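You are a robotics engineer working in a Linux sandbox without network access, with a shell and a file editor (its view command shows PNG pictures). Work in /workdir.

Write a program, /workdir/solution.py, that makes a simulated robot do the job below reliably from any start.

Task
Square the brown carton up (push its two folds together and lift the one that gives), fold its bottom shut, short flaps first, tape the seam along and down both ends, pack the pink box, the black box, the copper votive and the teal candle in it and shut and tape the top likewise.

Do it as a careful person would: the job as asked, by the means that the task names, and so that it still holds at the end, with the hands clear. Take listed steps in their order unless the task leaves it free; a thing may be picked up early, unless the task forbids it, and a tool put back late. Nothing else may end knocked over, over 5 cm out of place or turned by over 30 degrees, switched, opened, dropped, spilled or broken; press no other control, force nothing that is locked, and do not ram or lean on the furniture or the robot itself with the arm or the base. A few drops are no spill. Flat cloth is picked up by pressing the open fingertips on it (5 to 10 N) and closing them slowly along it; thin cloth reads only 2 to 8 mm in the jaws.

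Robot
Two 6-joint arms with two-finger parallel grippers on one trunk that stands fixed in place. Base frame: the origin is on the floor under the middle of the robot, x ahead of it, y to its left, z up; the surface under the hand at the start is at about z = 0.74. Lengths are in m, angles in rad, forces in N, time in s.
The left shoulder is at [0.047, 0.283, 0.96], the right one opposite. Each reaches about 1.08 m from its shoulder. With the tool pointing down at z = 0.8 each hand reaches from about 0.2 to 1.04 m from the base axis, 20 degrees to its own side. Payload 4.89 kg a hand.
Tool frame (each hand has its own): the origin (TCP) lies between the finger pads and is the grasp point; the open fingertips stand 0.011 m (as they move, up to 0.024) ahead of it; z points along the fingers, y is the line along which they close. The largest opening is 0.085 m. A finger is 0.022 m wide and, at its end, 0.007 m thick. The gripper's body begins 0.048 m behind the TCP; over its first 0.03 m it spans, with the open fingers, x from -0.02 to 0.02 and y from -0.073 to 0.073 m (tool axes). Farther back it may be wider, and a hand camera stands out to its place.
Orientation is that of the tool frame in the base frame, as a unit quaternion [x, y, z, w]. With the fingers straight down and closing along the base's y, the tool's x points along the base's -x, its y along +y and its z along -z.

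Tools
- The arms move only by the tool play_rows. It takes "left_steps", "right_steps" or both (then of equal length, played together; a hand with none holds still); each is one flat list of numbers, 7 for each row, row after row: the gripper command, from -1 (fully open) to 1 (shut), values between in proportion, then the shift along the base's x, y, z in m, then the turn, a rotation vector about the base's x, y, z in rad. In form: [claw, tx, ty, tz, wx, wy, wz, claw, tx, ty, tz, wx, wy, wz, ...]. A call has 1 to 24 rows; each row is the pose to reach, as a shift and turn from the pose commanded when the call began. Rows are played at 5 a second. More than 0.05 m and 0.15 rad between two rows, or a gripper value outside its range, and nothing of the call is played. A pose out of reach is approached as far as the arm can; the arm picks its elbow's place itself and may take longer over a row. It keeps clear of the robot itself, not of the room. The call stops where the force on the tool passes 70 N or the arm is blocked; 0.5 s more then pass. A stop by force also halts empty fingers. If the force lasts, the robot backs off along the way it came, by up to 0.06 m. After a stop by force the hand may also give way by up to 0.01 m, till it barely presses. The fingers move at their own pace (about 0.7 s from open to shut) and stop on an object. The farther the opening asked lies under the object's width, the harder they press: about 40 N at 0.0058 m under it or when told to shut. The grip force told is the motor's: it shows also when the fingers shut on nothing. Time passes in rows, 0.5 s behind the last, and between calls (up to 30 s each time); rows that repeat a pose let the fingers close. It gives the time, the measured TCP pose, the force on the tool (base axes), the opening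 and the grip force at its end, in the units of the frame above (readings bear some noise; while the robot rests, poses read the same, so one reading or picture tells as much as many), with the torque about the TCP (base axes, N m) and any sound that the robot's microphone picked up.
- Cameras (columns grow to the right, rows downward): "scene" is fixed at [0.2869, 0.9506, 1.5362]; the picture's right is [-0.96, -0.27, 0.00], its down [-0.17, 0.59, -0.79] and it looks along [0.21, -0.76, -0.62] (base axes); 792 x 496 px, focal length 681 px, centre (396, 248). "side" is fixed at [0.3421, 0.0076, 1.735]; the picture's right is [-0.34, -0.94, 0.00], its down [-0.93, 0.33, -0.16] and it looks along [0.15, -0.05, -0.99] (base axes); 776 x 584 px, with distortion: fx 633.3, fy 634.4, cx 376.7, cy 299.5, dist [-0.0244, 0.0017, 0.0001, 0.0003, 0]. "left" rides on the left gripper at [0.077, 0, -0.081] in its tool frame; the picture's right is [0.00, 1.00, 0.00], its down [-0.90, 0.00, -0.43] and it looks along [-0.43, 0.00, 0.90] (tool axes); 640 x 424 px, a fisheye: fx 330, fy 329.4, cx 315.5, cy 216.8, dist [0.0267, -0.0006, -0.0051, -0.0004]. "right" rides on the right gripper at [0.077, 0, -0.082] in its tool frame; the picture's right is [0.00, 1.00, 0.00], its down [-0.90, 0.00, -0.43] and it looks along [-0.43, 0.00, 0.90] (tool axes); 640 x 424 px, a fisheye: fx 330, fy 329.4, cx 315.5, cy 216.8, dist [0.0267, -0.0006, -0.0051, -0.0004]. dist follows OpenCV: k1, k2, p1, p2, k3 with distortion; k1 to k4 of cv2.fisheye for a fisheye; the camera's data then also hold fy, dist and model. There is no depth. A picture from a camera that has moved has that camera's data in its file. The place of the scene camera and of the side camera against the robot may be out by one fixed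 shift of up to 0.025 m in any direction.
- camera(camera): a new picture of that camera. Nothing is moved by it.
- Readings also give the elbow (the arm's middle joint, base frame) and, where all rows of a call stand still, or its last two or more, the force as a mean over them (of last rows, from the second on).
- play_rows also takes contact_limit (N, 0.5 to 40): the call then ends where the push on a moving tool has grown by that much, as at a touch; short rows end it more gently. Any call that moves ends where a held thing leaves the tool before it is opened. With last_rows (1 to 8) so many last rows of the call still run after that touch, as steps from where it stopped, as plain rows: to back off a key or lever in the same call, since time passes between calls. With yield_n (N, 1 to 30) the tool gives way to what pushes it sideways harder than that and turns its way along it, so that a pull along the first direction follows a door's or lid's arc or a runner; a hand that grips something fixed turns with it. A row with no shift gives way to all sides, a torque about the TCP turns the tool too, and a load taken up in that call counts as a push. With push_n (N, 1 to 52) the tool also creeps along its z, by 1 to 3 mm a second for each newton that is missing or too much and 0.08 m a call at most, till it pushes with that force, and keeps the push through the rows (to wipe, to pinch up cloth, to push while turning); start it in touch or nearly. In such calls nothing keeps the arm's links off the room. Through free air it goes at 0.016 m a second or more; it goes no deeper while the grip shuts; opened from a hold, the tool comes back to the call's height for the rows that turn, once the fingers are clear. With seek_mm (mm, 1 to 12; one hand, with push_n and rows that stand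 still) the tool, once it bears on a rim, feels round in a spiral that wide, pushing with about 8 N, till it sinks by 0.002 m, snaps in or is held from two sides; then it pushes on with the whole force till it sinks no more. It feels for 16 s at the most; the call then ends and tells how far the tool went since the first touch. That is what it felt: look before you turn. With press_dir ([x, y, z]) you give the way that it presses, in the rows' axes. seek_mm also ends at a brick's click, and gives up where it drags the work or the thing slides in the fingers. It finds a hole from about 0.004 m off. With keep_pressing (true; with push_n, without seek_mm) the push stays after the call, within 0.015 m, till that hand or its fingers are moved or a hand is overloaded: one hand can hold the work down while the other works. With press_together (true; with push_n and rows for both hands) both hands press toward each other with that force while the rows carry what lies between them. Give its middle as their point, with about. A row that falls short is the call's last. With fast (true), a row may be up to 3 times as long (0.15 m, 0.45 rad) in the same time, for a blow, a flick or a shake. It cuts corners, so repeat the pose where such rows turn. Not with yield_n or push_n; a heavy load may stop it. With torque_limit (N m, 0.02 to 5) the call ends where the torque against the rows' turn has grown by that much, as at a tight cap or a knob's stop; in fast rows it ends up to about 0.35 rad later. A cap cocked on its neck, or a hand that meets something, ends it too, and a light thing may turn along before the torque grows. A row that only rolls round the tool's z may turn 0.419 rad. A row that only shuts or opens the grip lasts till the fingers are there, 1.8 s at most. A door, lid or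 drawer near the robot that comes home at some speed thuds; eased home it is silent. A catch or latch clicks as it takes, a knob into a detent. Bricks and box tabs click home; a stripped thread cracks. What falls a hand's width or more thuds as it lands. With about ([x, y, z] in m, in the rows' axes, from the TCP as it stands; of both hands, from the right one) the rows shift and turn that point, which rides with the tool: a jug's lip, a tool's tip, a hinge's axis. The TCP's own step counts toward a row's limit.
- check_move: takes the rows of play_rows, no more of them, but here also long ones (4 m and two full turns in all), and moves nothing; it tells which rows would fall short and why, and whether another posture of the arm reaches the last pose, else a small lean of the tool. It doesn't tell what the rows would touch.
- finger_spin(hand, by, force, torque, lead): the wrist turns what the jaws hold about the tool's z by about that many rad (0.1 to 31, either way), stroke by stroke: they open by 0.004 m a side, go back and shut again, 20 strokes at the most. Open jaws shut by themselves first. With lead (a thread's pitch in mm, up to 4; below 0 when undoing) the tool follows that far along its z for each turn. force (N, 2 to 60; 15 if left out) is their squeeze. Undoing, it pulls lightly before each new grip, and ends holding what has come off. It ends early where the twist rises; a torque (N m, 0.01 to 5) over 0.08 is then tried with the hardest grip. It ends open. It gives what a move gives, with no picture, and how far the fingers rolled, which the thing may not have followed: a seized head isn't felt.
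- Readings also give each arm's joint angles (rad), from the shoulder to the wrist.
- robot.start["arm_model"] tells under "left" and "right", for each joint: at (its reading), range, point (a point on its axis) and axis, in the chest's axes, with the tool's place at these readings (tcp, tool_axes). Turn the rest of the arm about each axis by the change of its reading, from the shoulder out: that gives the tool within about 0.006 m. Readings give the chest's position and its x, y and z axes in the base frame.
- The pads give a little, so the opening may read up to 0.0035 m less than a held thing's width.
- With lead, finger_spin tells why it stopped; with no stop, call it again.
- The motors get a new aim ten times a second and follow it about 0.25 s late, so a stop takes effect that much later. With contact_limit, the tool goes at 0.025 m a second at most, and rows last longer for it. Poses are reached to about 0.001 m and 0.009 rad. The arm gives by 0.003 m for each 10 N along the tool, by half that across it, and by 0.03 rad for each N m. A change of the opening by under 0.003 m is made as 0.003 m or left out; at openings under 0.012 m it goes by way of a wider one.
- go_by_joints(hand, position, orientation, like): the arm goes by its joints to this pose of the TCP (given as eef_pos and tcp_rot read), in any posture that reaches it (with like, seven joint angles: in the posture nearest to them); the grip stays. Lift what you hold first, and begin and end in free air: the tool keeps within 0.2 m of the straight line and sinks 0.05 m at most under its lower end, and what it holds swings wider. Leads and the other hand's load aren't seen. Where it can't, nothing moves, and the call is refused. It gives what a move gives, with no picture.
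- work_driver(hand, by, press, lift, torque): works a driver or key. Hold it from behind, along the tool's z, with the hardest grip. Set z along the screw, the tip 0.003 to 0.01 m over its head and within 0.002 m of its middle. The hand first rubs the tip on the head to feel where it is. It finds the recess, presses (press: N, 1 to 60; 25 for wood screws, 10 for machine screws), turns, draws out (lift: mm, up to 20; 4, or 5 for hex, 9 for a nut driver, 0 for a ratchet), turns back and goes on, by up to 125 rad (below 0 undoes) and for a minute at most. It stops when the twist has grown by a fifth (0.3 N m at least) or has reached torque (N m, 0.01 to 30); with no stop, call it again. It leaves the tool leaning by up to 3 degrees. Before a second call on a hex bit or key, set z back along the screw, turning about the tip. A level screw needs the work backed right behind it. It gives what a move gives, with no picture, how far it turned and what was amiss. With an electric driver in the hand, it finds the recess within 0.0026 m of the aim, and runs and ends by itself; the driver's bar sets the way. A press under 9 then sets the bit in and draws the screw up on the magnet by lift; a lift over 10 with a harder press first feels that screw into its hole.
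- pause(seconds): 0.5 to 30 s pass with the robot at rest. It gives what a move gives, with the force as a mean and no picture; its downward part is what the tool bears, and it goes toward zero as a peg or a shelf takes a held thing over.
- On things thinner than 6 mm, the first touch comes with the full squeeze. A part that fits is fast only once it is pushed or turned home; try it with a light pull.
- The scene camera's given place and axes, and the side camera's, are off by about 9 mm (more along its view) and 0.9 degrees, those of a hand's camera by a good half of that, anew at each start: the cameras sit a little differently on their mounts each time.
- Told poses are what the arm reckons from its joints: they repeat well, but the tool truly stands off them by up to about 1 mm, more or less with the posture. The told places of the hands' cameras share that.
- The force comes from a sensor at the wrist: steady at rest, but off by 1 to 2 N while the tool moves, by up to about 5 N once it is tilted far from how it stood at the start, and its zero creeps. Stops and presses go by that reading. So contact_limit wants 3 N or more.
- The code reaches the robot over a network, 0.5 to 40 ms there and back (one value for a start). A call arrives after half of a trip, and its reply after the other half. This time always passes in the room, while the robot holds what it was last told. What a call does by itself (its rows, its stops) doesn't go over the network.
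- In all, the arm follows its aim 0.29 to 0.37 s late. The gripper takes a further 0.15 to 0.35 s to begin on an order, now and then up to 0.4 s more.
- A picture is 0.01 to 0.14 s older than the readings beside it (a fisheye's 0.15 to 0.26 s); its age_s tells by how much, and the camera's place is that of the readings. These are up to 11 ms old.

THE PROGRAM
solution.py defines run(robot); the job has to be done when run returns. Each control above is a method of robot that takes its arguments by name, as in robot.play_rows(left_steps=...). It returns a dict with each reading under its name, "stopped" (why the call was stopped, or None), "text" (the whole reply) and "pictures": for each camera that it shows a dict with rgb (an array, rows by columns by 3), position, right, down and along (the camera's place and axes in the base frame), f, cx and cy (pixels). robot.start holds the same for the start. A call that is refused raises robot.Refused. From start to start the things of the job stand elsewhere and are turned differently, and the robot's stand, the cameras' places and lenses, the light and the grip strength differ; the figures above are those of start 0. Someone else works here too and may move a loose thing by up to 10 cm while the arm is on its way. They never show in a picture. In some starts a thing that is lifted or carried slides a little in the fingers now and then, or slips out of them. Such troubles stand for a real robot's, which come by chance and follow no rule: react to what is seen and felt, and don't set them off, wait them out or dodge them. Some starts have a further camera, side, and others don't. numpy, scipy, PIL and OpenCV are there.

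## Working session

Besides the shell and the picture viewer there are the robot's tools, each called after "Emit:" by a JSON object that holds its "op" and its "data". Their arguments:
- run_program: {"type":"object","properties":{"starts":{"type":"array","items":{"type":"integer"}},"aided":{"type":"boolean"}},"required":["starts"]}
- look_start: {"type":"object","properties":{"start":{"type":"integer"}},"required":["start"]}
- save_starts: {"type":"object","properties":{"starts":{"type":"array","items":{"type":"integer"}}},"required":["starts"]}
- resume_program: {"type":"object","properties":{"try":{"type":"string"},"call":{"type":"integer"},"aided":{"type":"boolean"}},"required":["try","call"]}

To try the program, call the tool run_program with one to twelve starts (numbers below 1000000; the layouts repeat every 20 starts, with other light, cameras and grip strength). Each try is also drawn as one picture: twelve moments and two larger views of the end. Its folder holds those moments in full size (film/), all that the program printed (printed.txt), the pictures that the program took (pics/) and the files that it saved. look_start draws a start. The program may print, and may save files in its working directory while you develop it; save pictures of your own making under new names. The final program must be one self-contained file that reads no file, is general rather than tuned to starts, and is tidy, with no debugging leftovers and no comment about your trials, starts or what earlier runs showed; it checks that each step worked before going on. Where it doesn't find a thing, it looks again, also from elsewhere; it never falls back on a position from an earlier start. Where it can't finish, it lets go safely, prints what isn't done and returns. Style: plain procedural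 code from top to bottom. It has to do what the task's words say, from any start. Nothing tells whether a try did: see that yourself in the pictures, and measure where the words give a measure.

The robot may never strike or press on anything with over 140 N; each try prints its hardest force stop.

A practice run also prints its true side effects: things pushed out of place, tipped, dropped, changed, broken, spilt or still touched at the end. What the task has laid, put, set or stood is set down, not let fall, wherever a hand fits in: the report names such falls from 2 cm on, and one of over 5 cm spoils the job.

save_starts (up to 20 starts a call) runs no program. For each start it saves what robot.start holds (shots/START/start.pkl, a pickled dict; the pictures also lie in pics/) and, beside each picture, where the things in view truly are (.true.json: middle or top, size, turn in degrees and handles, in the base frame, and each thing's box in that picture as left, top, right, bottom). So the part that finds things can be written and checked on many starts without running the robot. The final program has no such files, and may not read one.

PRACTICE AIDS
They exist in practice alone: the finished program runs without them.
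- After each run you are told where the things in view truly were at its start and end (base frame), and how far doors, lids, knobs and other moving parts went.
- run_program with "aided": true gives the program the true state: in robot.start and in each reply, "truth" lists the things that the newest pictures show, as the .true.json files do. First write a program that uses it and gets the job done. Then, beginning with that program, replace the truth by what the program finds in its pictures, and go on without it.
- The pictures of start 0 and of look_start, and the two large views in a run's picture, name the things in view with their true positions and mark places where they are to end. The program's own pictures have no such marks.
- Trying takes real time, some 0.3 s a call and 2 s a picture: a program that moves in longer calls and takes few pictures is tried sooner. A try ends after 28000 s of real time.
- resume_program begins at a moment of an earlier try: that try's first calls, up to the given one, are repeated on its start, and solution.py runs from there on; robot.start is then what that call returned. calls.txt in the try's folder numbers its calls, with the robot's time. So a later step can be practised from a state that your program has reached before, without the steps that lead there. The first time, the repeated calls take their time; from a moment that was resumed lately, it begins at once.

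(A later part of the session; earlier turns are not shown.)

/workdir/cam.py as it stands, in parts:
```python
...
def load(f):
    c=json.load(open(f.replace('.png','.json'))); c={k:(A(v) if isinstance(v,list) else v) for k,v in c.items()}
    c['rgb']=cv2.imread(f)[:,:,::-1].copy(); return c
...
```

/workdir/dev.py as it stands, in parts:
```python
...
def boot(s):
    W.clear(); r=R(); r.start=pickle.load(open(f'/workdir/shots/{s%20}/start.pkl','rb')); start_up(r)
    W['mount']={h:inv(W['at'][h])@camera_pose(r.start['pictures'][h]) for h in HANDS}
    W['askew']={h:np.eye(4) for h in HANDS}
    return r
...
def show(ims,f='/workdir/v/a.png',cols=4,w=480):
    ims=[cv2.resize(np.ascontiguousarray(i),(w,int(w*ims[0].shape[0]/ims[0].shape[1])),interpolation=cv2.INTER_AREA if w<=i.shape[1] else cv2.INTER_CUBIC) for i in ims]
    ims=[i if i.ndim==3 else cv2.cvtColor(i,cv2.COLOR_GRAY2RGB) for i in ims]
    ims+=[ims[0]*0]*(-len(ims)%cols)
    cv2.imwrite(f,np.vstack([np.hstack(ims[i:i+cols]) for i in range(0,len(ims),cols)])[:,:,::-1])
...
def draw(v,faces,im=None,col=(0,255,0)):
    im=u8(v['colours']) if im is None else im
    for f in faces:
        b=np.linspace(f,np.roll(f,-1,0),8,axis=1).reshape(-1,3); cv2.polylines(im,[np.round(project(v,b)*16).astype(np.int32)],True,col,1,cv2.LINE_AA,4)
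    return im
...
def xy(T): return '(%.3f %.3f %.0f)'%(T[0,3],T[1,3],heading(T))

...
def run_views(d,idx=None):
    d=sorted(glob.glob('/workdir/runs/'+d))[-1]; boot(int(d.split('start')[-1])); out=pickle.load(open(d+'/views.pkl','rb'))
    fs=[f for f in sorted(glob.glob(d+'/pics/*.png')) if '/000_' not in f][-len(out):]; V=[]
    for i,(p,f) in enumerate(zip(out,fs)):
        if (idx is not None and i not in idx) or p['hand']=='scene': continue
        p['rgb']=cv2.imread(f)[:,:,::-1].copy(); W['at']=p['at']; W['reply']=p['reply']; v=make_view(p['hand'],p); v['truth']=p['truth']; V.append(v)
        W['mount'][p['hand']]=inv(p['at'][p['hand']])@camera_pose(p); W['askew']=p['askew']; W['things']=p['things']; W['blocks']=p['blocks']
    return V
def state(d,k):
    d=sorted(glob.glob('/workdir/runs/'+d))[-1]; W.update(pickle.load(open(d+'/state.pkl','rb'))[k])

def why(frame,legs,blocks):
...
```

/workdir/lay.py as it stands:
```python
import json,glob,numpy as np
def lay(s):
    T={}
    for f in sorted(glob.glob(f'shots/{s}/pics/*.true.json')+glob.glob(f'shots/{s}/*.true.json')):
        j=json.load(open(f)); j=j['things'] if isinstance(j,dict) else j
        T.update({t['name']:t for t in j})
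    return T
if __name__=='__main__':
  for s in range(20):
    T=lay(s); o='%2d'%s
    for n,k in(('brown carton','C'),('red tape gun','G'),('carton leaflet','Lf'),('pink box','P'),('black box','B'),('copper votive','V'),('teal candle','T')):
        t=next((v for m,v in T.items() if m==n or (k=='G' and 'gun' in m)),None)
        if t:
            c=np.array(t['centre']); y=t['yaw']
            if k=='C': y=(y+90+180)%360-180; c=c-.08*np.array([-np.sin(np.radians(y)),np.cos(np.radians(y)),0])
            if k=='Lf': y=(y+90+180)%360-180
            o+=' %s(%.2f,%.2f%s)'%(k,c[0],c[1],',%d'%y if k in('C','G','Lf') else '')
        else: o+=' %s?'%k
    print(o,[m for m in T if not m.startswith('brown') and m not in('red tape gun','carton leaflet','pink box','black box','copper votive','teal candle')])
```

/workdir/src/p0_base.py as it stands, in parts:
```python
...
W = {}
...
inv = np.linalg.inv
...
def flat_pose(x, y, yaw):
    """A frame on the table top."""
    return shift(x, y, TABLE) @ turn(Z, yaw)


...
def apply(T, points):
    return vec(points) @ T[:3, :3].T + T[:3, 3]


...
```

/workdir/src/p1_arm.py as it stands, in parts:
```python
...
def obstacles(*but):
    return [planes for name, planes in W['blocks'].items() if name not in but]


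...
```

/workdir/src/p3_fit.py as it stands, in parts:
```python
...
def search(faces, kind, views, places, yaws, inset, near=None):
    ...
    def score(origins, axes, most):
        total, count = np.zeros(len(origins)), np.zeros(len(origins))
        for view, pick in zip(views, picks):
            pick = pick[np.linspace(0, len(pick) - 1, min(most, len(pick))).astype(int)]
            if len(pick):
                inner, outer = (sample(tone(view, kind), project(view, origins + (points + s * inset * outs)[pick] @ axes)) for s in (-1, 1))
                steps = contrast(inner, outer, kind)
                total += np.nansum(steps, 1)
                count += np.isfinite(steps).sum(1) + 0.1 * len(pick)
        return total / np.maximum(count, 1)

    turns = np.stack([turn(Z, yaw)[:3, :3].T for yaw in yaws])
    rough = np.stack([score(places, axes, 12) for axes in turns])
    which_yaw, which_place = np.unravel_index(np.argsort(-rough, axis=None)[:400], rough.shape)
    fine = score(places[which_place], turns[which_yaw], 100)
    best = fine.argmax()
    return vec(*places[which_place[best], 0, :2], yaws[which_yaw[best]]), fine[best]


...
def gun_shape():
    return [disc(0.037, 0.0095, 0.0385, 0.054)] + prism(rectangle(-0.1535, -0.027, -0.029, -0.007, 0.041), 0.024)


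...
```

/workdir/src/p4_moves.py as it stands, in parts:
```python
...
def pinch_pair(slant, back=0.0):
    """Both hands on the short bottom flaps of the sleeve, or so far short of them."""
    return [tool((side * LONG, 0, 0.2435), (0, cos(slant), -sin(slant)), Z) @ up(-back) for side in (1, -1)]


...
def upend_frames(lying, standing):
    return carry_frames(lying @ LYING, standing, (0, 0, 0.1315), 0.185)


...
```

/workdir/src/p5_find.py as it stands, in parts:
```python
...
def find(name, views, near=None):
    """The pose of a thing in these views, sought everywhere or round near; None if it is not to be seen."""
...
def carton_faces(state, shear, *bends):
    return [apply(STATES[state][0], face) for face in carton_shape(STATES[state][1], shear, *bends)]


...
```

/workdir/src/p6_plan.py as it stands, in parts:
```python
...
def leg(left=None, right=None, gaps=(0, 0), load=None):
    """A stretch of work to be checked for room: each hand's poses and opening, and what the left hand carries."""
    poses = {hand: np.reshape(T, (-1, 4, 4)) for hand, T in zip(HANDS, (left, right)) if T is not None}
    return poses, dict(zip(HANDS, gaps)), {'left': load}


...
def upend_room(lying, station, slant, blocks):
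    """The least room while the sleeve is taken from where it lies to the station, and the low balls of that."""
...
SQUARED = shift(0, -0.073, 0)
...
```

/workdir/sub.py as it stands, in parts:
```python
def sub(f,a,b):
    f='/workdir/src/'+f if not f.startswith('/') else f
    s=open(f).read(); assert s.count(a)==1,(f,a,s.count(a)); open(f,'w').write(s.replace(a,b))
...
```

```bash
cd /workdir && cat src/p5_find.py; cat dev.py; cat sub.py
```

```text
# ---------------------------------------------------------------- finding the things

# For each hand's camera: where it is, the spot of the table that it looks at, and the side of its picture's foot.
SURVEY = [(((0.38, 0.35, 1.3), (0.62, 0.35), 0), ((0.32, -0.18, 1.3), (0.55, -0.15), 0)),
          (((0.55, 0.24, 1.26), (0.6, -0.1), -75), ((0.5, -0.25, 1.36), (0.6, -0.42), -70)),
          (((0.55, 0.42, 1.28), (0.65, 0.55), 70), ((0.55, -0.14, 1.26), (0.6, 0.18), 75)),
          (((0.56, 0.25, 1.23), (0.56, 0.2), 0), ((0.54, -0.14, 1.23), (0.54, -0.12), 0))]

# name: tone, shape, the faces to search by, step, yaws, inset, and the least score and share of outline that will do
SOUGHT = {
    'flat': ('card', flat_shape, [rectangle(-0.131, 0.131, -0.183, 0.183, 0.008)], 0.02, range(-88, 89, 8), 0.015, 0.45, 0.6),
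    'table': ('grey', table_shape, table_shape(), 0.02, range(-60, 31, 5), 0.02, 0.15, 0.25),
    'leaflet': ('paper', leaflet_shape, leaflet_shape(), 0.02, range(-66, 37, 6), 0.012, 0.1, 0.3),
    'gun': ('red', gun_shape, gun_shape()[:2], 0.012, range(-120, 121, 10), 0.009, 0.35, 0.55),
}


def values_of(T):
    return vec(T[0, 3], T[1, 3], heading(T))


def table_places(step, near=None):
    """Places to search: all over the table, or round a pose."""
    places = grid(0.6, 0.1, 0.6, 0.7, step) if near is None else grid(*near[:2, 3], 0.13, 0.13, step)
    if 'table' not in W['things']:
        return places
    local = apply(inv(W['things']['table']), places)
    return places[(local[:, :2] > 0).all(1) & (local[:, :2] < (0.62, 1.1)).all(1)]


def find(name, views, near=None):
    """The pose of a thing in these views, sought everywhere or round near; None if it is not to be seen."""
    if name in GOODS:
        return find_good(name, views, near)
    kind, shape, faces, step, yaws, inset, least_score, least_share = SOUGHT[name]
    places = table_places(step, near)
    if name == 'table':
        places = grid(0.32, -0.25, 0.28, 0.26, step)
        views = cover(views, [apply(W['things']['flat'], rectangle(-0.15, 0.15, -0.2, 0.2, 0.005))])
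    guess, score = search(faces, kind, views, places, yaws, inset)
    values, share = fit(shape, kind, views, guess)
    trace(name, values, score, share)
    return flat_pose(*values) if score > least_score and share > least_share else None


def find_good(name, views, near):
    kind, length, _, _ = GOODS[name]
    faces = good_shape(name)
    places = table_places(0.01, near)
    if 'leaflet' in W['things']:
        views = cover(views, [apply(W['things']['leaflet'], face) for face in leaflet_shape()])
    spots = np.c_[places + 0.005 * Z, np.full(len(places), 0.01)][:, None]
    places = places[ball_gap(spots, [W['blocks'][other] for other in ('carton', 'gun', 'leaflet') if other in W['blocks']]) > 0]
    best, merit = None, 0
    for _ in range(3):
        guess, score = search(faces[:1], kind, views, places, range(0, 180, 15) if length else [0], 0.009)
        yaws = guess[2] + np.arange(-24, 25, 6) if length else [0]
        start, _ = search(faces[:1], 'any', views, grid(*guess[:2], 0.024, 0.024, 0.004), yaws, 0.003)
        values, share = fit(lambda: faces, 'any', views, start, reaches=(3, 3))
        trace(name, values, score, share)
        if share > 0.65 and score > 0.12 and share + score > merit:
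            best, merit = flat_pose(values[0], values[1], values[2] if length else 0), share + score
        if merit > 1.2 or score < 0.12:
            break
        places = places[norm(places[:, :2] - guess[:2], axis=1) > 0.03]
    return best


# state: the carton's own frame in its frame on the table, its upper hinges' height, its upper flaps' bend and how sure that is
STATES = {'lying': (LYING, BOTTOM_UP, 0, 3), 'sleeve': (np.eye(4), BOTTOM_UP, 0, 8), 'bottom shut': (np.eye(4), BOTTOM_UP, 90, 0.5),
          'on end': (TUMBLES[1], BOTTOM_UP, 90, 0.5), 'open': (np.eye(4), UPRIGHT, 0, 8), 'splayed': (np.eye(4), UPRIGHT, -22, 8),
          'top shut': (np.eye(4), UPRIGHT, 90, 0.5), 'bottom sprung': (np.eye(4), BOTTOM_UP, 45, 2), 'top sprung': (np.eye(4), UPRIGHT, 45, 2)}


def carton_faces(state, shear, *bends):
    return [apply(STATES[state][0], face) for face in carton_shape(STATES[state][1], shear, *bends)]


def find_carton(state, views):
    """The share of the carton's outline that is seen if it is in this state, and its x, y, yaw, shear and bends."""
    near = W['things']['carton']
    usual, trust = [0] + [STATES[state][2]] * 4, [5] + [STATES[state][3]] * 4
    guess, score = search(carton_faces(state, *usual), 'card', views, grid(*near[:2, 3], 0.144, 0.144, 0.012),
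                          heading(near) + np.arange(-48, 49, 6), 0.01, near)
    values, share = fit(lambda *own: carton_faces(state, *own), 'card', views, (*guess, *usual), trust, (14, 10, 6, 3, 3))
    trace(state, values, score, share)
    return share, values


def place_carton(state, T, *own):
    own = own or [0] + [STATES[state][2]] * 4
    W['things']['carton'], W['shear'], W['bends'] = T, own[0], vec(own[1:])
    W['blocks']['carton'] = hull(T, np.concatenate(carton_faces(state, *own)))


def vantage(hand, target, distance, swing=0, other=None):
    """A pose with room from which the hand's camera looks down at the target, from its own side if it can.

    The other hand is at the poses other meanwhile, if they are given."""
    wanted = SIDE[hand] * (125 + swing)
    options = sorted(itertools.product(range(0, 360, 15), (50, 60, 70, 80), (1, 1.2)),
                     key=lambda o: abs(wrap(o[0] - wanted)) + 1.5 * abs(o[1] - 58) + 100 * o[2])
    poses = vec([viewpoint(hand, target + scale * distance * vec(cos(around) * cos(high), sin(around) * cos(high), sin(high)),
                           target, -vec(cos(around), sin(around), 0)) for around, high, scale in options])
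    q = {hand: solve_joints(hand, poses)[:, None]}
    if other is not None:
        second = HANDS[hand == 'left']
        q[second] = solve_joints(second, np.reshape(other, (1, -1, 4, 4)))
    free = room(q, obstacles(), dict.fromkeys(HANDS, WIDE), W['load'], only=hand).min(1)
    if free.max() < 0:
        raise Stuck('no place to look from')
    return poses[np.argmax(free >= min(0.04, free.max()))]


def inspect(target, distance, swing, hands=HANDS):
    """Pictures of a spot from these hands."""
    poses = {hand: W['aim'][hand] for hand in HANDS if hand not in hands}
    for hand in hands:
        poses[hand] = vantage(hand, target, distance, swing, poses.get(HANDS[hand == 'left']))
    travel(**{hand: poses[hand] for hand in hands})
    return [look(hand) for hand in hands]


def see_carton(*states, hands=HANDS):
    """Look at the carton, from elsewhere if need be; note where it is and return which of these states it is in."""
    middle = apply(W['things']['carton'], 0.1 * Z)
    for distance, swing, least in ((0.42, 0, 0.5), (0.5, 35, 0.46), (0.55, -30, 0.42)):
        views = inspect(middle, distance, swing, hands)
        if len(hands) == 1:
            views += inspect(middle, distance, swing - 55, hands)
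        share, values, state = max(((*find_carton(state, views), state) for state in states), key=lambda found: found[0])
        if share > least:
            place_carton(state, flat_pose(*values[:3]), *values[3:])
            return state
    return None


def seek(name, hands=HANDS):
    """Look for a thing that is not where it was: round that place, then from farther off and everywhere."""
    last = W['things'][name]
    for distance, swing, near in ((0.36, 0, last), (0.45, 40, None), (0.55, -30, None)):
        found = find(name, inspect(last[:3, 3], distance, swing, hands), near)
        if found is not None:
            place_thing(name, found)
            return True
    return False


def still_there(name, hands):
    """Take a last look from where the hands hover; if the thing has been moved, find it again."""
    last = W['things'][name]
    found = find(name, [look(hand) for hand in hands], last)
    if found is None:
        if not seek(name, hands):
            raise Stuck('the %s is not to be found' % name)
        return False
    place_thing(name, found)
    return norm(found[:3, 3] - last[:3, 3]) < 0.015 and abs(wrap(heading(found) - heading(last), 180)) < 10


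def survey():
    must(move(*[up(max(0, 1.13 - W['aim'][hand][2, 3])) @ W['aim'][hand] for hand in HANDS]), 'raising the hands')
    W['blocks']['unknown'] = block(shift(0.9, 0, 0), (1.3, 2, 1.05))
    views = []
    for aside in (0, 0.06, -0.05):
        for pair in SURVEY:
            travel(*[viewpoint(hand, vec(eye) + aside * X, (*spot, TABLE), vec(cos(foot), sin(foot), 0))
                     for hand, (eye, spot, foot) in zip(HANDS, pair)])
            views += [look(hand) for hand in HANDS]
        calibrate(views)
        W['things'] = {}
        for name in (*SOUGHT, *GOODS):
            found = find(name, views)
            if found is None:
                break
            place_thing(name, found)
        else:
            del W['blocks']['unknown']
            return
    raise Stuck('not found: ' + name)


import pickle,glob,time,json,os,sys
exec(''.join(open(f).read() for f in sorted(glob.glob('/workdir/src/p[0-9]*.py'))))
from lay import lay
class R: pass
def boot(s):
    W.clear(); r=R(); r.start=pickle.load(open(f'/workdir/shots/{s%20}/start.pkl','rb')); start_up(r)
    W['mount']={h:inv(W['at'][h])@camera_pose(r.start['pictures'][h]) for h in HANDS}
    W['askew']={h:np.eye(4) for h in HANDS}
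    return r
def survey_views(s):
    if s>9: V=run_views('023_start%d'%s,range(8)); W['things']={}; W['askew']={h:np.eye(4) for h in HANDS}; W['blocks']={k:W['blocks'][k] for k in ('bench','mast')}; return V,lay(s)
    boot(s); d=sorted(glob.glob(f'/workdir/runs/02[23]_start{s}'))[-1]; out=pickle.load(open(d+'/views.pkl','rb'))
    fs=[f for f in sorted(glob.glob(d+'/pics/*.png')) if '/000_' not in f]; V=[]; T=lay(s%20)
    for p,f in zip(out,fs):
        p['rgb']=cv2.imread(f)[:,:,::-1].copy(); W['at']=p['at']; V.append(make_view(p['hand'],p))
        W['mount'][p['hand']]=inv(p['at'][p['hand']])@camera_pose(p)
        t=p['truth']; T.update({x['name']:x for x in (t['things'] if isinstance(t,dict) else t)})
    return V,T
def show(ims,f='/workdir/v/a.png',cols=4,w=480):
    ims=[cv2.resize(np.ascontiguousarray(i),(w,int(w*ims[0].shape[0]/ims[0].shape[1])),interpolation=cv2.INTER_AREA if w<=i.shape[1] else cv2.INTER_CUBIC) for i in ims]
    ims=[i if i.ndim==3 else cv2.cvtColor(i,cv2.COLOR_GRAY2RGB) for i in ims]
    ims+=[ims[0]*0]*(-len(ims)%cols)
    cv2.imwrite(f,np.vstack([np.hstack(ims[i:i+cols]) for i in range(0,len(ims),cols)])[:,:,::-1])
def u8(c,k=140): return np.clip(np.nan_to_num(c*k,nan=0),0,255).astype(np.uint8)
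np.set_printoptions(suppress=True,precision=4,linewidth=200)
def draw(v,faces,im=None,col=(0,255,0)):
    im=u8(v['colours']) if im is None else im
    for f in faces:
        b=np.linspace(f,np.roll(f,-1,0),8,axis=1).reshape(-1,3); cv2.polylines(im,[np.round(project(v,b)*16).astype(np.int32)],True,col,1,cv2.LINE_AA,4)
    return im
def crop(im,uv,r): return cv2.getRectSubPix(im,(2*r,2*r),tuple(map(float,np.clip(uv,0,[639,423]))))
ar=np.arange
def truth_world(s):
    boot(s)
    for n,T in pickle.load(open('/workdir/v/world%d.pkl'%s,'rb')).items(): place_thing(n,T)
    W['gun home']=W['things']['gun']
def xy(T): return '(%.3f %.3f %.0f)'%(T[0,3],T[1,3],heading(T))

def trace(*a): print('   ',*[np.round(x,3) if isinstance(x,(float,np.ndarray,np.floating)) else x for x in a])
def run_views(d,idx=None):
    d=sorted(glob.glob('/workdir/runs/'+d))[-1]; boot(int(d.split('start')[-1])); out=pickle.load(open(d+'/views.pkl','rb'))
    fs=[f for f in sorted(glob.glob(d+'/pics/*.png')) if '/000_' not in f][-len(out):]; V=[]
    for i,(p,f) in enumerate(zip(out,fs)):
        if (idx is not None and i not in idx) or p['hand']=='scene': continue
        p['rgb']=cv2.imread(f)[:,:,::-1].copy(); W['at']=p['at']; W['reply']=p['reply']; v=make_view(p['hand'],p); v['truth']=p['truth']; V.append(v)
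        W['mount'][p['hand']]=inv(p['at'][p['hand']])@camera_pose(p); W['askew']=p['askew']; W['things']=p['things']; W['blocks']=p['blocks']
    return V
def state(d,k):
    d=sorted(glob.glob('/workdir/runs/'+d))[-1]; W.update(pickle.load(open(d+'/state.pkl','rb'))[k])

def why(frame,legs,blocks):
    for k,(poses,gaps,loads) in enumerate(legs):
        q={h:solve_joints(h,frame@T) for h,T in poses.items()}; b={h:arm_balls(h,q[h],gaps[h],loads.get(h)) for h in q}; d={}
        for h in q:
            lo,hi=W['limits'][h]; sl=np.minimum(q[h]-lo,hi-q[h]).min(0)*.3
            d[h[0]+'j%d'%np.nan_to_num(sl,nan=-1).argmin()]=np.nan_to_num(sl,nan=-1).min()
            d[h[0]+'own']=np.minimum(pair_gap(b[h][...,:5,:],b[h][...,18:,:]),pair_gap(b[h][...,9:17,:],b[h][...,23:,:])+.015).min()
            d[h[0]+'table']=(b[h][...,2]-b[h][...,3]).min()-TABLE+.025
            for n in blocks: d[h[0]+':'+n[:7]]=ball_gap(b[h],[W['blocks'][n]]).min()
        if len(q)==2: d['pair']=pair_gap(b['left'],b['right']).min()
        print('   leg',k,' '.join('%s=%.0f'%(n,v*1000) for n,v in sorted(d.items(),key=lambda x:np.nan_to_num(x[1],nan=-1))[:3] if not v>=.035))
def why2(s,*fr,lim=15):
  import io,contextlib
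  truth_world(s); bl=[n for n in W['blocks'] if n!='carton' and n not in GOODS]
  for f in fr:
    F=flat_pose(*f); b=io.StringIO()
    with contextlib.redirect_stdout(b):
        why(F,taping_legs(UPRIGHT)+taping_legs(BOTTOM_UP),[n for n in bl if n!='gun']); why(F,closing_legs(UPRIGHT,25)+closing_legs(BOTTOM_UP,0)+packing_legs()+tumble_legs(32)+tumble_legs(45),bl)
    names='tU2 tU1 tUt tB2 tB1 tBt cU0 cU1 cU2 cB0 cB1 cB2 spX spY p0 p1 p2 p3 t32b t32a t45b t45a'.split()
    bad=lambda l:[x for x in l.replace(' =','=').split()[2:] if '=' in x and float(x.split('=')[1])<lim]
    print(' ',f,'table %.3f'%table_room(F[None],.11,.085)[0],' | '.join(n+' '+' '.join(bad(l)) for n,l in zip(names,b.getvalue().split('\n')) if bad(l)))
def sub(f,a,b):
    f='/workdir/src/'+f if not f.startswith('/') else f
    s=open(f).read(); assert s.count(a)==1,(f,a,s.count(a)); open(f,'w').write(s.replace(a,b))
def redef(f,first,nxt,new):
    f='/workdir/src/'+f; s=open(f).read(); a=s.index(first); b=s.index(nxt,a+1) if nxt else len(s); open(f,'w').write(s[:a]+new+s[b:])
```

```bash
cd /workdir && ./lg 038_start10 9 | tail -n 90 | cut -c1-170
```

```text
 725.0 gun slant 0
 729.6 l[472,665,879] F-1,0,0 o61 
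729.6 pic 44 left
 729.6 gun [ 0.505 0.548 131.601] 0.764 0.853
 729.6 gun slant 25
 734.1 l[528,587,873] F-1,0,1 o61 
 738.4 l[570,503,873] F0,0,2 o61 
738.4 pic 45 left [0.407,0.081,0.792] 9.0 90 bbf=90 btf=89 fbf=90 ftf=90 ltf=89 rbf=89 rtf=89
 738.4 gun [ 0.433 0.569 -13.272] 0.796 0.861
 738.4 gun slant 15
 744.0 l[364,567,878] F-1,0,0 o61 
744.0 pic 46 left
 744.0 gun [ 0.44 0.553 13.987] 0.771 0.857
 744.0 gun slant 10
 746.2 l[384,521,878] F-1,0,0 o61 
746.2 pic 47 left
 746.2 gun [ 0.44 0.553 14.04 ] 0.829 0.865
 747.6 l[386,521,814] F-1,0,0 o61 
 750.1 l[393,523,769] F-1,0,0 o61 
 752.2 l[393,523,768] F0,0,0 o22g5 
 755.4 l[394,523,838] F-1,0,-3 o22g6 
 757.3 
 759.4 l[393,523,939] F-1,0,-4 o22g23 
 760.7 r[490,11,866] F1,-2,10 o61
 762.0 r[490,11,866] F0,-2,13 o61g3
 763.3 r[490,11,866] F-3,-2,16 o61g3
 764.6 r[490,11,866] F-2,-2,14 o61g2
 769.3 l[390,181,1011] F0,0,-3 o22g23 
 772.0 l[402,111,1011] F0,2,-2 o22g23 
 773.2 l[397,136,1070] F0,1,-3 o22g23 
 778.8 l[201,-36,1034] F0,0,-3 o22g23 
 780.6 l[210,-33,976] F0,0,-3 o22g24 r[490,11,866] F0,-2,13 o61g3
 782.3 l[225,-31,977] F-4,0,-3 o22g24 heard: rip
 783.6 l[228,-31,977] F-4,0,-3 o23g23 heard: snap,rip
 784.9 l[230,-30,976] F-4,0,-3 o23g24 
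 788.4 l[247,-27,1045] F0,0,-3 o22g23 heard: snap,rip,rip
 791.7 l[291,-20,1056] F-3,0,12 o22g23 r[490,11,866] F2,-2,12 o61g3 heard: rip
 791.7 tape heard 5 2 False
 794.2 l[247,-27,1136] F0,0,-2 o22g23 heard: snap
 799.0 l[368,266,1344] F0,0,-4 o22g24 
 803.1 l[394,523,938] F-1,-1,-4 o23g24 
 806.1 l[394,524,796] F-2,-1,-1 o22g23 
 808.0 l[394,524,775] F-1,0,-2 o22g24 r[490,11,866] F3,-2,5 o60 @ 1 (left hand): TOUCH
 810.1 l[394,524,775] F0,-1,0 o61 
 811.6 l[387,522,874] F-1,0,0 o61 
 815.3 l[361,111,1128] F-1,0,0 o61 
815.3 pic 48 left [0.407,0.082,0.792] 9.0 90 bbf=90 btf=90 fbf=90 ftf=90 lbf=89 ltf=89 rbf=89 rtf=89
 817.9 l[457,123,1129] F-1,0,1 o61 
817.9 pic 49 left
 817.9 top shut [ 0.425 0.001 8.864 -2.862 90. 90. 90. 90. ] 0.67 0.856
 817.9 gun slant 10
 822.7 l[384,520,878] F-1,-1,1 o61 
822.7 pic 50 left [0.407,0.082,0.792] 9.0 90 bbf=90 btf=90 fbf=90 ftf=90 ltf=89 rbf=89 rtf=89
 822.7 gun [ 0.477 0.611 -105.592] 0.791 0.593
 822.7 gun slant 0
 827.4 l[474,667,879] F-1,-1,0 o61 
827.4 pic 51 left
 827.4 gun [ 0.483 0.533 86.055] 0.772 0.806
 827.4 gun slant 25
 831.3 l[497,550,870] F0,0,1 o61 
 835.0 l[496,455,874] F-1,0,1 o61 
835.0 pic 52 left [0.407,0.082,0.792] 9.0 90 bbf=90 btf=89 fbf=90 ftf=90 ltf=89 rbf=89 rtf=89
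 835.0 gun [ 0.449 0.601 -63.835] 0.801 0.861
 835.0 gun slant 10
 840.6 l[406,649,878] F-1,0,0 o61 
840.6 pic 53 left
 840.6 gun [ 0.509 0.552 134.423] 0.773 0.853
 840.6 gun slant 25
 844.7 l[495,593,874] F-1,0,1 o61 
 848.4 l[576,509,873] F-1,0,1 o61 
848.4 pic 54 left [0.407,0.082,0.792] 9.0 90 bbf=90 btf=89 fbf=90 ftf=89 ltf=89 rbf=89 rtf=89
 848.4 gun [ 0.436 0.578 -24.39 ] 0.795 0.861
 848.4 gun slant 25
 852.0 l[421,589,877] F-1,0,1 o61 
 855.4 l[358,593,874] F-1,0,0 o61 
855.4 pic 55 left
 855.4 gun [ 0.443 0.554 14.219] 0.677 0.876
 855.4 Traceback (most recent call last):
 File "solution.py",line 1887,in run
 step()
 File "solution.py",line 1789,in <lambda>
 ('tape its top',lambda: tape_seam(UPRIGHT))]
 File "solution.py",line 1719,in tape_seam
 fetch_gun()
 File "solution.py",line 1618,in fetch_gun
 raise Stuck('the tape gun could not be picked up')
<run_path>.Stuck: the tape gun could not be picked up

 859.4 r[490,11,946] F2,-2,1 o60
 863.3 l[358,593,954] F-1,0,0 o61 
```

```bash
cd /workdir && ./lg 038_start4 1 2 | tail -n 22 | cut -c1-200; cat t2.py; cat par
```

```text
 82.6 l[328,109,1129] F0,0,0 o50 r[329,-111,1129] F0,1,0 o49
82.6 pic 12 left [0.395,-0.009,0.742] -85.0 0 lw=78
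82.6 pic 13 right
 82.6 lying [ 0.394 -0.026 4.711 10.377 3.327 -11.626 -1.022 10.571] 0.431 0.683
 82.6 ===== 2 stand it on end
 87.4 l[237,-4,1044] F0,1,-2 o30 r[369,-143,1346] F-1,-1,2 o30
 90.7 l[209,67,870] F0,1,-3 o30 r[235,-139,887] F0,0,0 o30 right hand out of reach,approached as far as the arm can: row 13 (row 13: the arm would meet the robot's body; short by 0.021 m and 0.035 rad
 91.7 right hand out of reach,approached as far as the arm can: row 1 (row 1: the arm would meet the robot's body; short by 0.021 m and 0.035 rad)
 92.6 right hand out of reach,approached as far as the arm can: row 1 (row 1: the arm would meet the robot's body; short by 0.021 m and 0.035 rad)
 92.6 Traceback (most recent call last):
 File "solution.py",line 1887,in run
 step()
 File "solution.py",line 1507,in stand_on_end
 travel(*[frames[0] @ T for T in pinch_pair(slant,0.08)],left_gap=0.03,right_gap=0.03)
 File "solution.py",line 366,in travel
 must(stop,'on the way')
 File "solution.py",line 183,in must
 raise Stuck('%s: %s' % (doing,stop))
<run_path>.Stuck: on the way: out of reach

 93.5 right hand out of reach,approached as far as the arm can: row 1 (row 1: the arm would meet the robot's body; short by 0.04 m and 0.0 rad)
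 97.3 l[208,67,949] F0,1,-3 o30 
exec(open('dev.py').read())
for s in map(int,sys.argv[1:]):
    truth_world(s); t=time.time(); o=str(s)
    try:
        P,moves=plan_work(); S=W['station']; k=[np.allclose(x[0],S) and x[1]==W['spread'] for x in stations()].index(True)
        fixed=obstacles('carton',*GOODS)
        r=min(least_room(S[None],l,b)[0] for l,b in((taping_legs(UPRIGHT)+taping_legs(BOTTOM_UP),obstacles('carton','gun',*GOODS)),(closing_legs(UPRIGHT,25)+closing_legs(BOTTOM_UP,0)+packing_legs()+tumble_legs(W['spread']),fixed)))
        o+=' st#%d %s %.0f | slide %s'%(k,xy(S),r*1000,xy(inv(W['things']['flat'])@P))
        for n,F in moves: o+=' %s[%.0f]%s'%(n[:4],choose_grasp(n,OFF_MIDDLE)[1]*1000,xy(F)); place_thing(n,F)
        place_carton('splayed',S); o+=' then'
        for n in GOODS:
            o+=' %.0f'%(choose_grasp(n)[1]*1000)
            if choose_grasp(n)[1]<.002: o+='/%.0f'%(choose_grasp(n,OFF_MIDDLE)[1]*1000)
            del W['blocks'][n]
    except Stuck as e: o+=' '+str(e)
    print(o,'%.1fs'%(time.time()-t))
#!/bin/bash
export OMP_NUM_THREADS=1 OPENBLAS_NUM_THREADS=1
(python3 $1 0 1 2 3 4 5 6 7 8 9 > v/o1.txt 2>&1 &  python3 $1 10 11 12 13 14 15 16 17 18 19 > v/o2.txt 2>&1; wait); cat v/o1.txt v/o2.txt
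```

```bash
cd /workdir && cat > t6.py <<'E'
exec(open('dev.py').read())
V=run_views('038_start10',[42,43,44,46,47,50,55])
G=flat_pose(0.44,0.553,14)
ims=[]
for v in V:
    ims.append(draw(v,[apply(G,f) for f in gun_shape()]))
    print(v['truth'].get('red tape gun'))
show(ims,cols=4,w=480)
E
python3 t6.py; ./lg 038_start10 9 | head -n 22 | cut -c1-170
```

```text
None
{'name': 'red tape gun', 'centre': [0.439, 0.552, 0.769], 'size': [0.307, 0.125, 0.058], 'yaw': 14.0, 'tilt': 0, 'foot_top_z': [0.74, 0.798], 'handles': [[0.352, 0.513, 0.769]]}
{'name': 'red tape gun', 'centre': [0.439, 0.552, 0.769], 'size': [0.307, 0.125, 0.058], 'yaw': 14.0, 'tilt': 0, 'foot_top_z': [0.74, 0.798], 'handles': [[0.352, 0.513, 0.769]]}
{'name': 'red tape gun', 'centre': [0.439, 0.552, 0.769], 'size': [0.307, 0.125, 0.058], 'yaw': 14.0, 'tilt': 0, 'foot_top_z': [0.74, 0.798], 'handles': [[0.352, 0.513, 0.769]]}
{'name': 'red tape gun', 'centre': [0.439, 0.552, 0.769], 'size': [0.307, 0.125, 0.058], 'yaw': 14.0, 'tilt': 0, 'foot_top_z': [0.74, 0.798], 'handles': [[0.352, 0.513, 0.769]]}
{'name': 'red tape gun', 'centre': [0.441, 0.553, 0.769], 'size': [0.307, 0.125, 0.058], 'yaw': 14.0, 'tilt': 0, 'foot_top_z': [0.74, 0.798], 'handles': [[0.355, 0.514, 0.769]]}
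{'name': 'red tape gun', 'centre': [0.441, 0.553, 0.769], 'size': [0.307, 0.125, 0.058], 'yaw': 14.0, 'tilt': 0, 'foot_top_z': [0.74, 0.798], 'handles': [[0.355, 0.514, 0.769]]}
 642.8 ===== 9 tape its top
 642.8 gun slant 10
 647.5 l[382,520,878] F-1,-1,0 o60 r[490,11,866] F3,-4,12 o61g4
647.5 pic 40 left [0.407,0.081,0.792] 9.0 90 bbf=90 btf=90 fbf=90 ftf=90 ltf=89 rbf=89 rtf=89
 647.5 gun [ 0.439 0.553 13.828] 0.852 0.843
 649.0 l[384,521,814] F-1,-1,0 o60 
 651.4 l[392,523,769] F-1,-1,0 o60 
 653.7 l[392,523,769] F0,0,0 o22g5 
 656.2 l[392,523,838] F-1,0,-3 o22g6 
 658.1 
 660.2 l[392,523,939] F-1,-1,-4 o22g24 
 661.5 r[490,11,866] F2,-2,13 o61g3
 662.8 r[490,11,866] F1,-2,16 o61g3
 664.1 
 668.8 l[390,180,1011] F0,1,-3 o22g24 
 671.5 l[402,112,1011] F0,2,-3 o22g23 
 672.8 l[398,136,1070] F0,0,-3 o22g23 
 678.3 l[201,-34,1034] F0,1,-3 o22g23 
 680.2 l[210,-34,976] F0,1,-2 o22g23 
 681.9 l[226,-31,976] F-3,0,-2 o22g24 
 683.2 l[228,-31,976] F-4,-1,-3 o23g24 heard: rip,snap,rip
 684.5 l[230,-31,976] F-5,-1,-3 o23g24 
```

View /workdir/v/a.png

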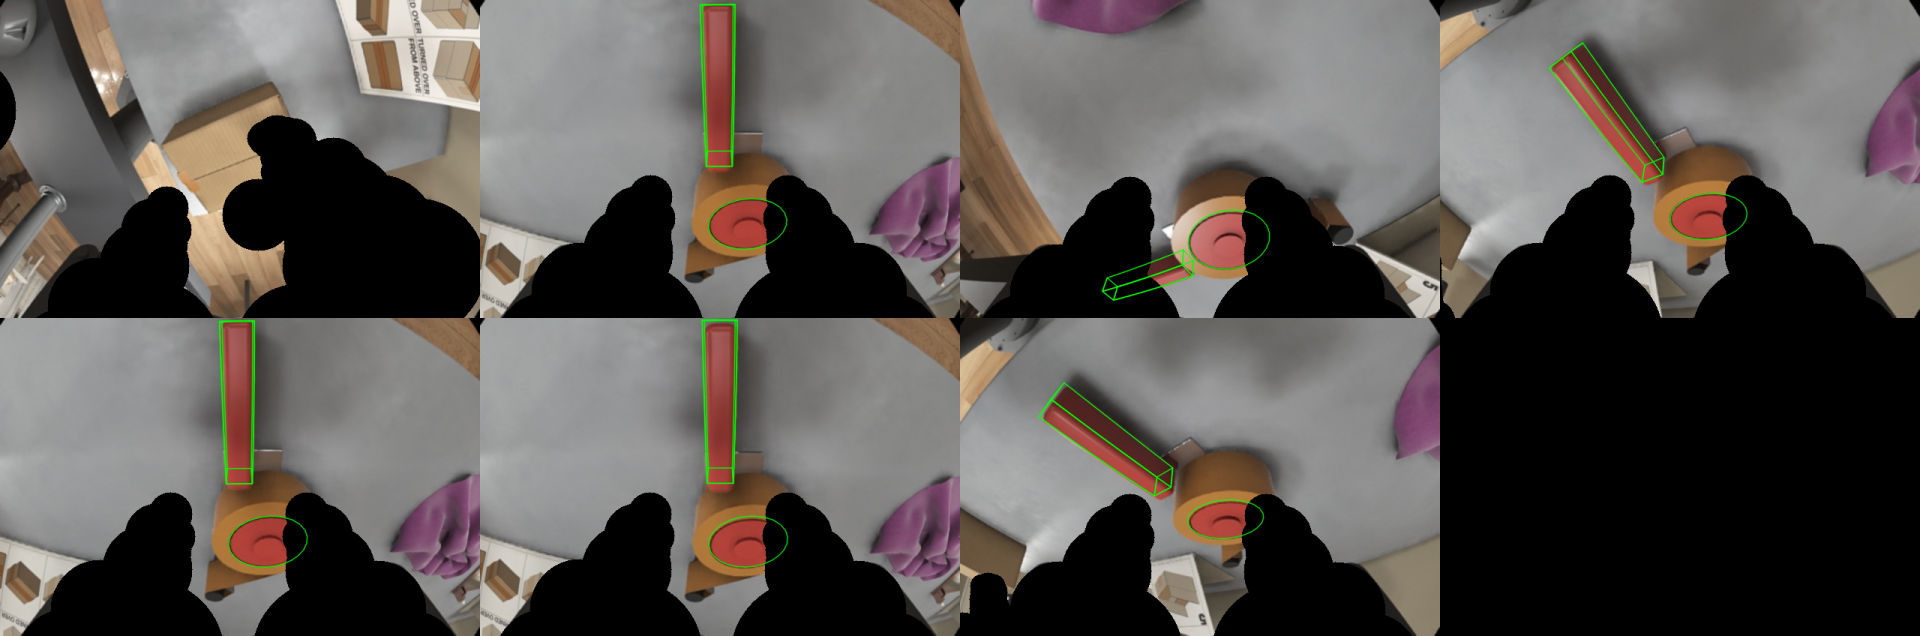

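```bash
cd /workdir && cat > e1.py <<'E'
from sub import *
sub('p3_fit.py','''        total, count = np.zeros(len(origins)), np.zeros(len(origins))
''','''        total, count, seen = np.zeros((3, len(origins)))
''')
sub('p3_fit.py','''                count += np.isfinite(steps).sum(1) + 0.1 * len(pick)
        return total / np.maximum(count, 1)
''','''                count += np.isfinite(steps).sum(1) + 0.1 * len(pick)
                seen = np.maximum(seen, np.isfinite(steps).mean(1))
        return total / np.maximum(count, 1), 0.5 + 0.5 * seen
''')
sub('p3_fit.py','''np.stack([score(places, axes, 12) for axes in turns])''','''np.stack([np.multiply(*score(places, axes, 12)) for axes in turns])''')
sub('p3_fit.py','''    fine = score(places[which_place], turns[which_yaw], 100)
    best = fine.argmax()
''','''    fine, weight = score(places[which_place], turns[which_yaw], 100)
    best = np.argmax(fine * weight)
''')
E
python3 e1.py
cat > t6.py <<'E'
exec(open('dev.py').read())
for i in (40,43,44,45,46,47,50,51,52,53,54,55):
    V=run_views('038_start10',[i]); find('gun',V,flat_pose(0.44,0.553,14))
E
python3 t6.py
cat > t7.py <<'E'
exec(open('dev.py').read())
boot(4); state('038_start4',2)
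L=W['things']['carton']; print(xy(L),xy(W['station']),xy(W['things']['flat']))
bl=[n for n in W['blocks'] if n!='carton']
for sl in (35,45,55,65,75):
    fr=upend_frames(L,W['station']); print(sl,upend_room(L,W['station'],sl,obstacles('carton'))[0])
    why(fr[0],[leg(*pinch_pair(sl,b),gaps=(.03,.03)) for b in (0,.05,.07,.08)],bl)
E
python3 t7.py; ./lg 038_start4 1 1 -q| head -n 32 | cut -c1-200
```

```text
    gun [ 0.439  0.553 13.827] 0.858 0.843
    gun [ 0.44   0.553 14.022] 0.83 0.841
    gun [ 0.44   0.552 13.877] 0.733 0.738
    gun [  0.433   0.568 -12.38 ] 0.81 0.552
    gun [ 0.44   0.553 13.985] 0.833 0.856
    gun [ 0.44   0.553 14.038] 0.832 0.865
    gun [ 0.443  0.555 14.046] 0.816 0.843
    gun [ 0.443  0.553 14.004] 0.719 0.754
    gun [ 0.44   0.555 12.879] 0.697 0.703
    gun [ 0.444  0.553 14.517] 0.647 0.625
    gun [  0.436   0.571 -14.092] 0.806 0.861
    gun [ 0.443  0.554 14.185] 0.665 0.879
(0.394 -0.026 5) (0.420 0.000 8) (0.387 0.072 5)
35 0.006236998663148058
   leg 0 rown=11 r:pink bo=22 l:bench=33
   leg 1 rown=5 rj2=31
   leg 2 rown=6 rj2=34
   leg 3 rown=8
45 -0.010278423109879462
   leg 0 rown=10 l:bench=12 r:bench=12
   leg 1 rown=-8 rj2=19
   leg 2 rown=-10 rj2=19
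   leg 3 rown=-10 rj2=19
55 -0.009099488995623049
   leg 0 l:bench=-9 r:bench=-9 rown=17
   leg 1 rown=2 r:bench=20 l:bench=20
   leg 2 rown=-6 rj2=18 l:bench=31
   leg 3 rown=-9 rj2=16 l:mast=24
65 -0.03027911263890057
   leg 0 l:bench=-30 r:bench=-30 pair=-15
   leg 1 r:bench=-9 l:bench=-9 rown=12
   leg 2 r:bench=-1 l:bench=-1 l:mast=3
   leg 3 r:mast=-8 l:mast=-5 r:bench=4
75 -0.06859822890511132
   leg 0 r:bench=-69 pair=-66 l:bench=-41
   leg 1 r:bench=-48 l:bench=-38 pair=-37
   leg 2 r:bench=-36 l:bench=-33 r:mast=-9
   leg 3 r:bench=-30 l:bench=-30 r:mast=-19
 16.3 ===== 1 square the carton up
 16.3 station (0.420 0.000 0.740 | 8.0) 32 place (0.383 0.072 0.740 | 3.2) []
32.6 pic 8 left
 32.6 flat [ 0.384 0.072 27.189] 0.78 0.795
54.2 pic 10 left [0.379,0.152,0.742] -85.0 0 lw=2
 54.2 flat [0.387 0.072 4.619] 0.705 0.686
 67.5 l[376,193,825] F0,1,-1 o50 r[403,-99,922] F0,-1,2 o50 @ 4 (left hand): the held thing left the tool
 73.7 l[373,236,906] F0,1,-1 o50 r[398,-43,899] F0,0,1 o49 @ 5 (right hand): the held thing left the tool
82.6 pic 12 left [0.395,-0.009,0.742] -85.0 0 lw=78
 82.6 lying [ 0.394 -0.026 4.711 10.377 3.327 -11.626 -1.022 10.571] 0.431 0.683
```

```bash
cd /workdir && cat > t8.py <<'E'
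exec(open('dev.py').read())
for d in sorted(glob.glob('runs/03[3-8]_start*')):
    try: S=pickle.load(open(d+'/state.pkl','rb'))
    except Exception: continue
    if 2 in S:
        w=S[2]; print(d,xy(inv(w['things']['flat']@SQUARED)@w['things']['carton']),round(w['shear']),w['bends'].round())
V=run_views('038_start10',[45,54]); G=flat_pose(0.44,0.553,14)
ims=[draw(v,[apply(flat_pose(.434,.57,-13),f) for f in gun_shape()],draw(v,[apply(G,f) for f in gun_shape()]),(255,0,255)) for v in V]
V=run_views('038_start4',[12,13]); C=flat_pose(.394,-.026,4.7)
ims+=[draw(v,[apply(C,f) for f in carton_faces('lying',10.377,3.327,-11.626,-1.022,10.571)]) for v in V]
show(ims,cols=4,w=480)
E
python3 t8.py
```

```text
runs/036_start0 (0.003 -0.020 -0) 10 [ 0. -6. -0.  2.]
runs/036_start1 (0.004 -0.035 -0) 7 [ 0.  5.  2. -0.]
runs/036_start2 (0.003 -0.019 0) 12 [-0. -1.  2.  8.]
runs/036_start4 (0.000 -0.022 -0) 3 [ 2. 14. -0.  9.]
runs/036_start5 (0.004 -0.021 0) 8 [-9.  0.  1.  3.]
runs/036_start6 (-0.000 -0.052 1) 8 [ 4.  9. -1.  6.]
runs/038_start0 (0.003 -0.021 -0) 10 [-0. -1. -0.  2.]
runs/038_start10 (0.002 -0.023 -0) 10 [1. 7. 3. 2.]
runs/038_start2 (0.001 -0.025 -0) 10 [1. 7. 1. 4.]
runs/038_start3 (0.002 -0.008 0) 14 [-1.  8.  8.  6.]
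runs/038_start4 (-0.000 -0.025 0) 10 [  3. -12.  -1.  11.]
runs/038_start9 (0.005 -0.017 -0) 9 [-0.  1.  2.  1.]
```

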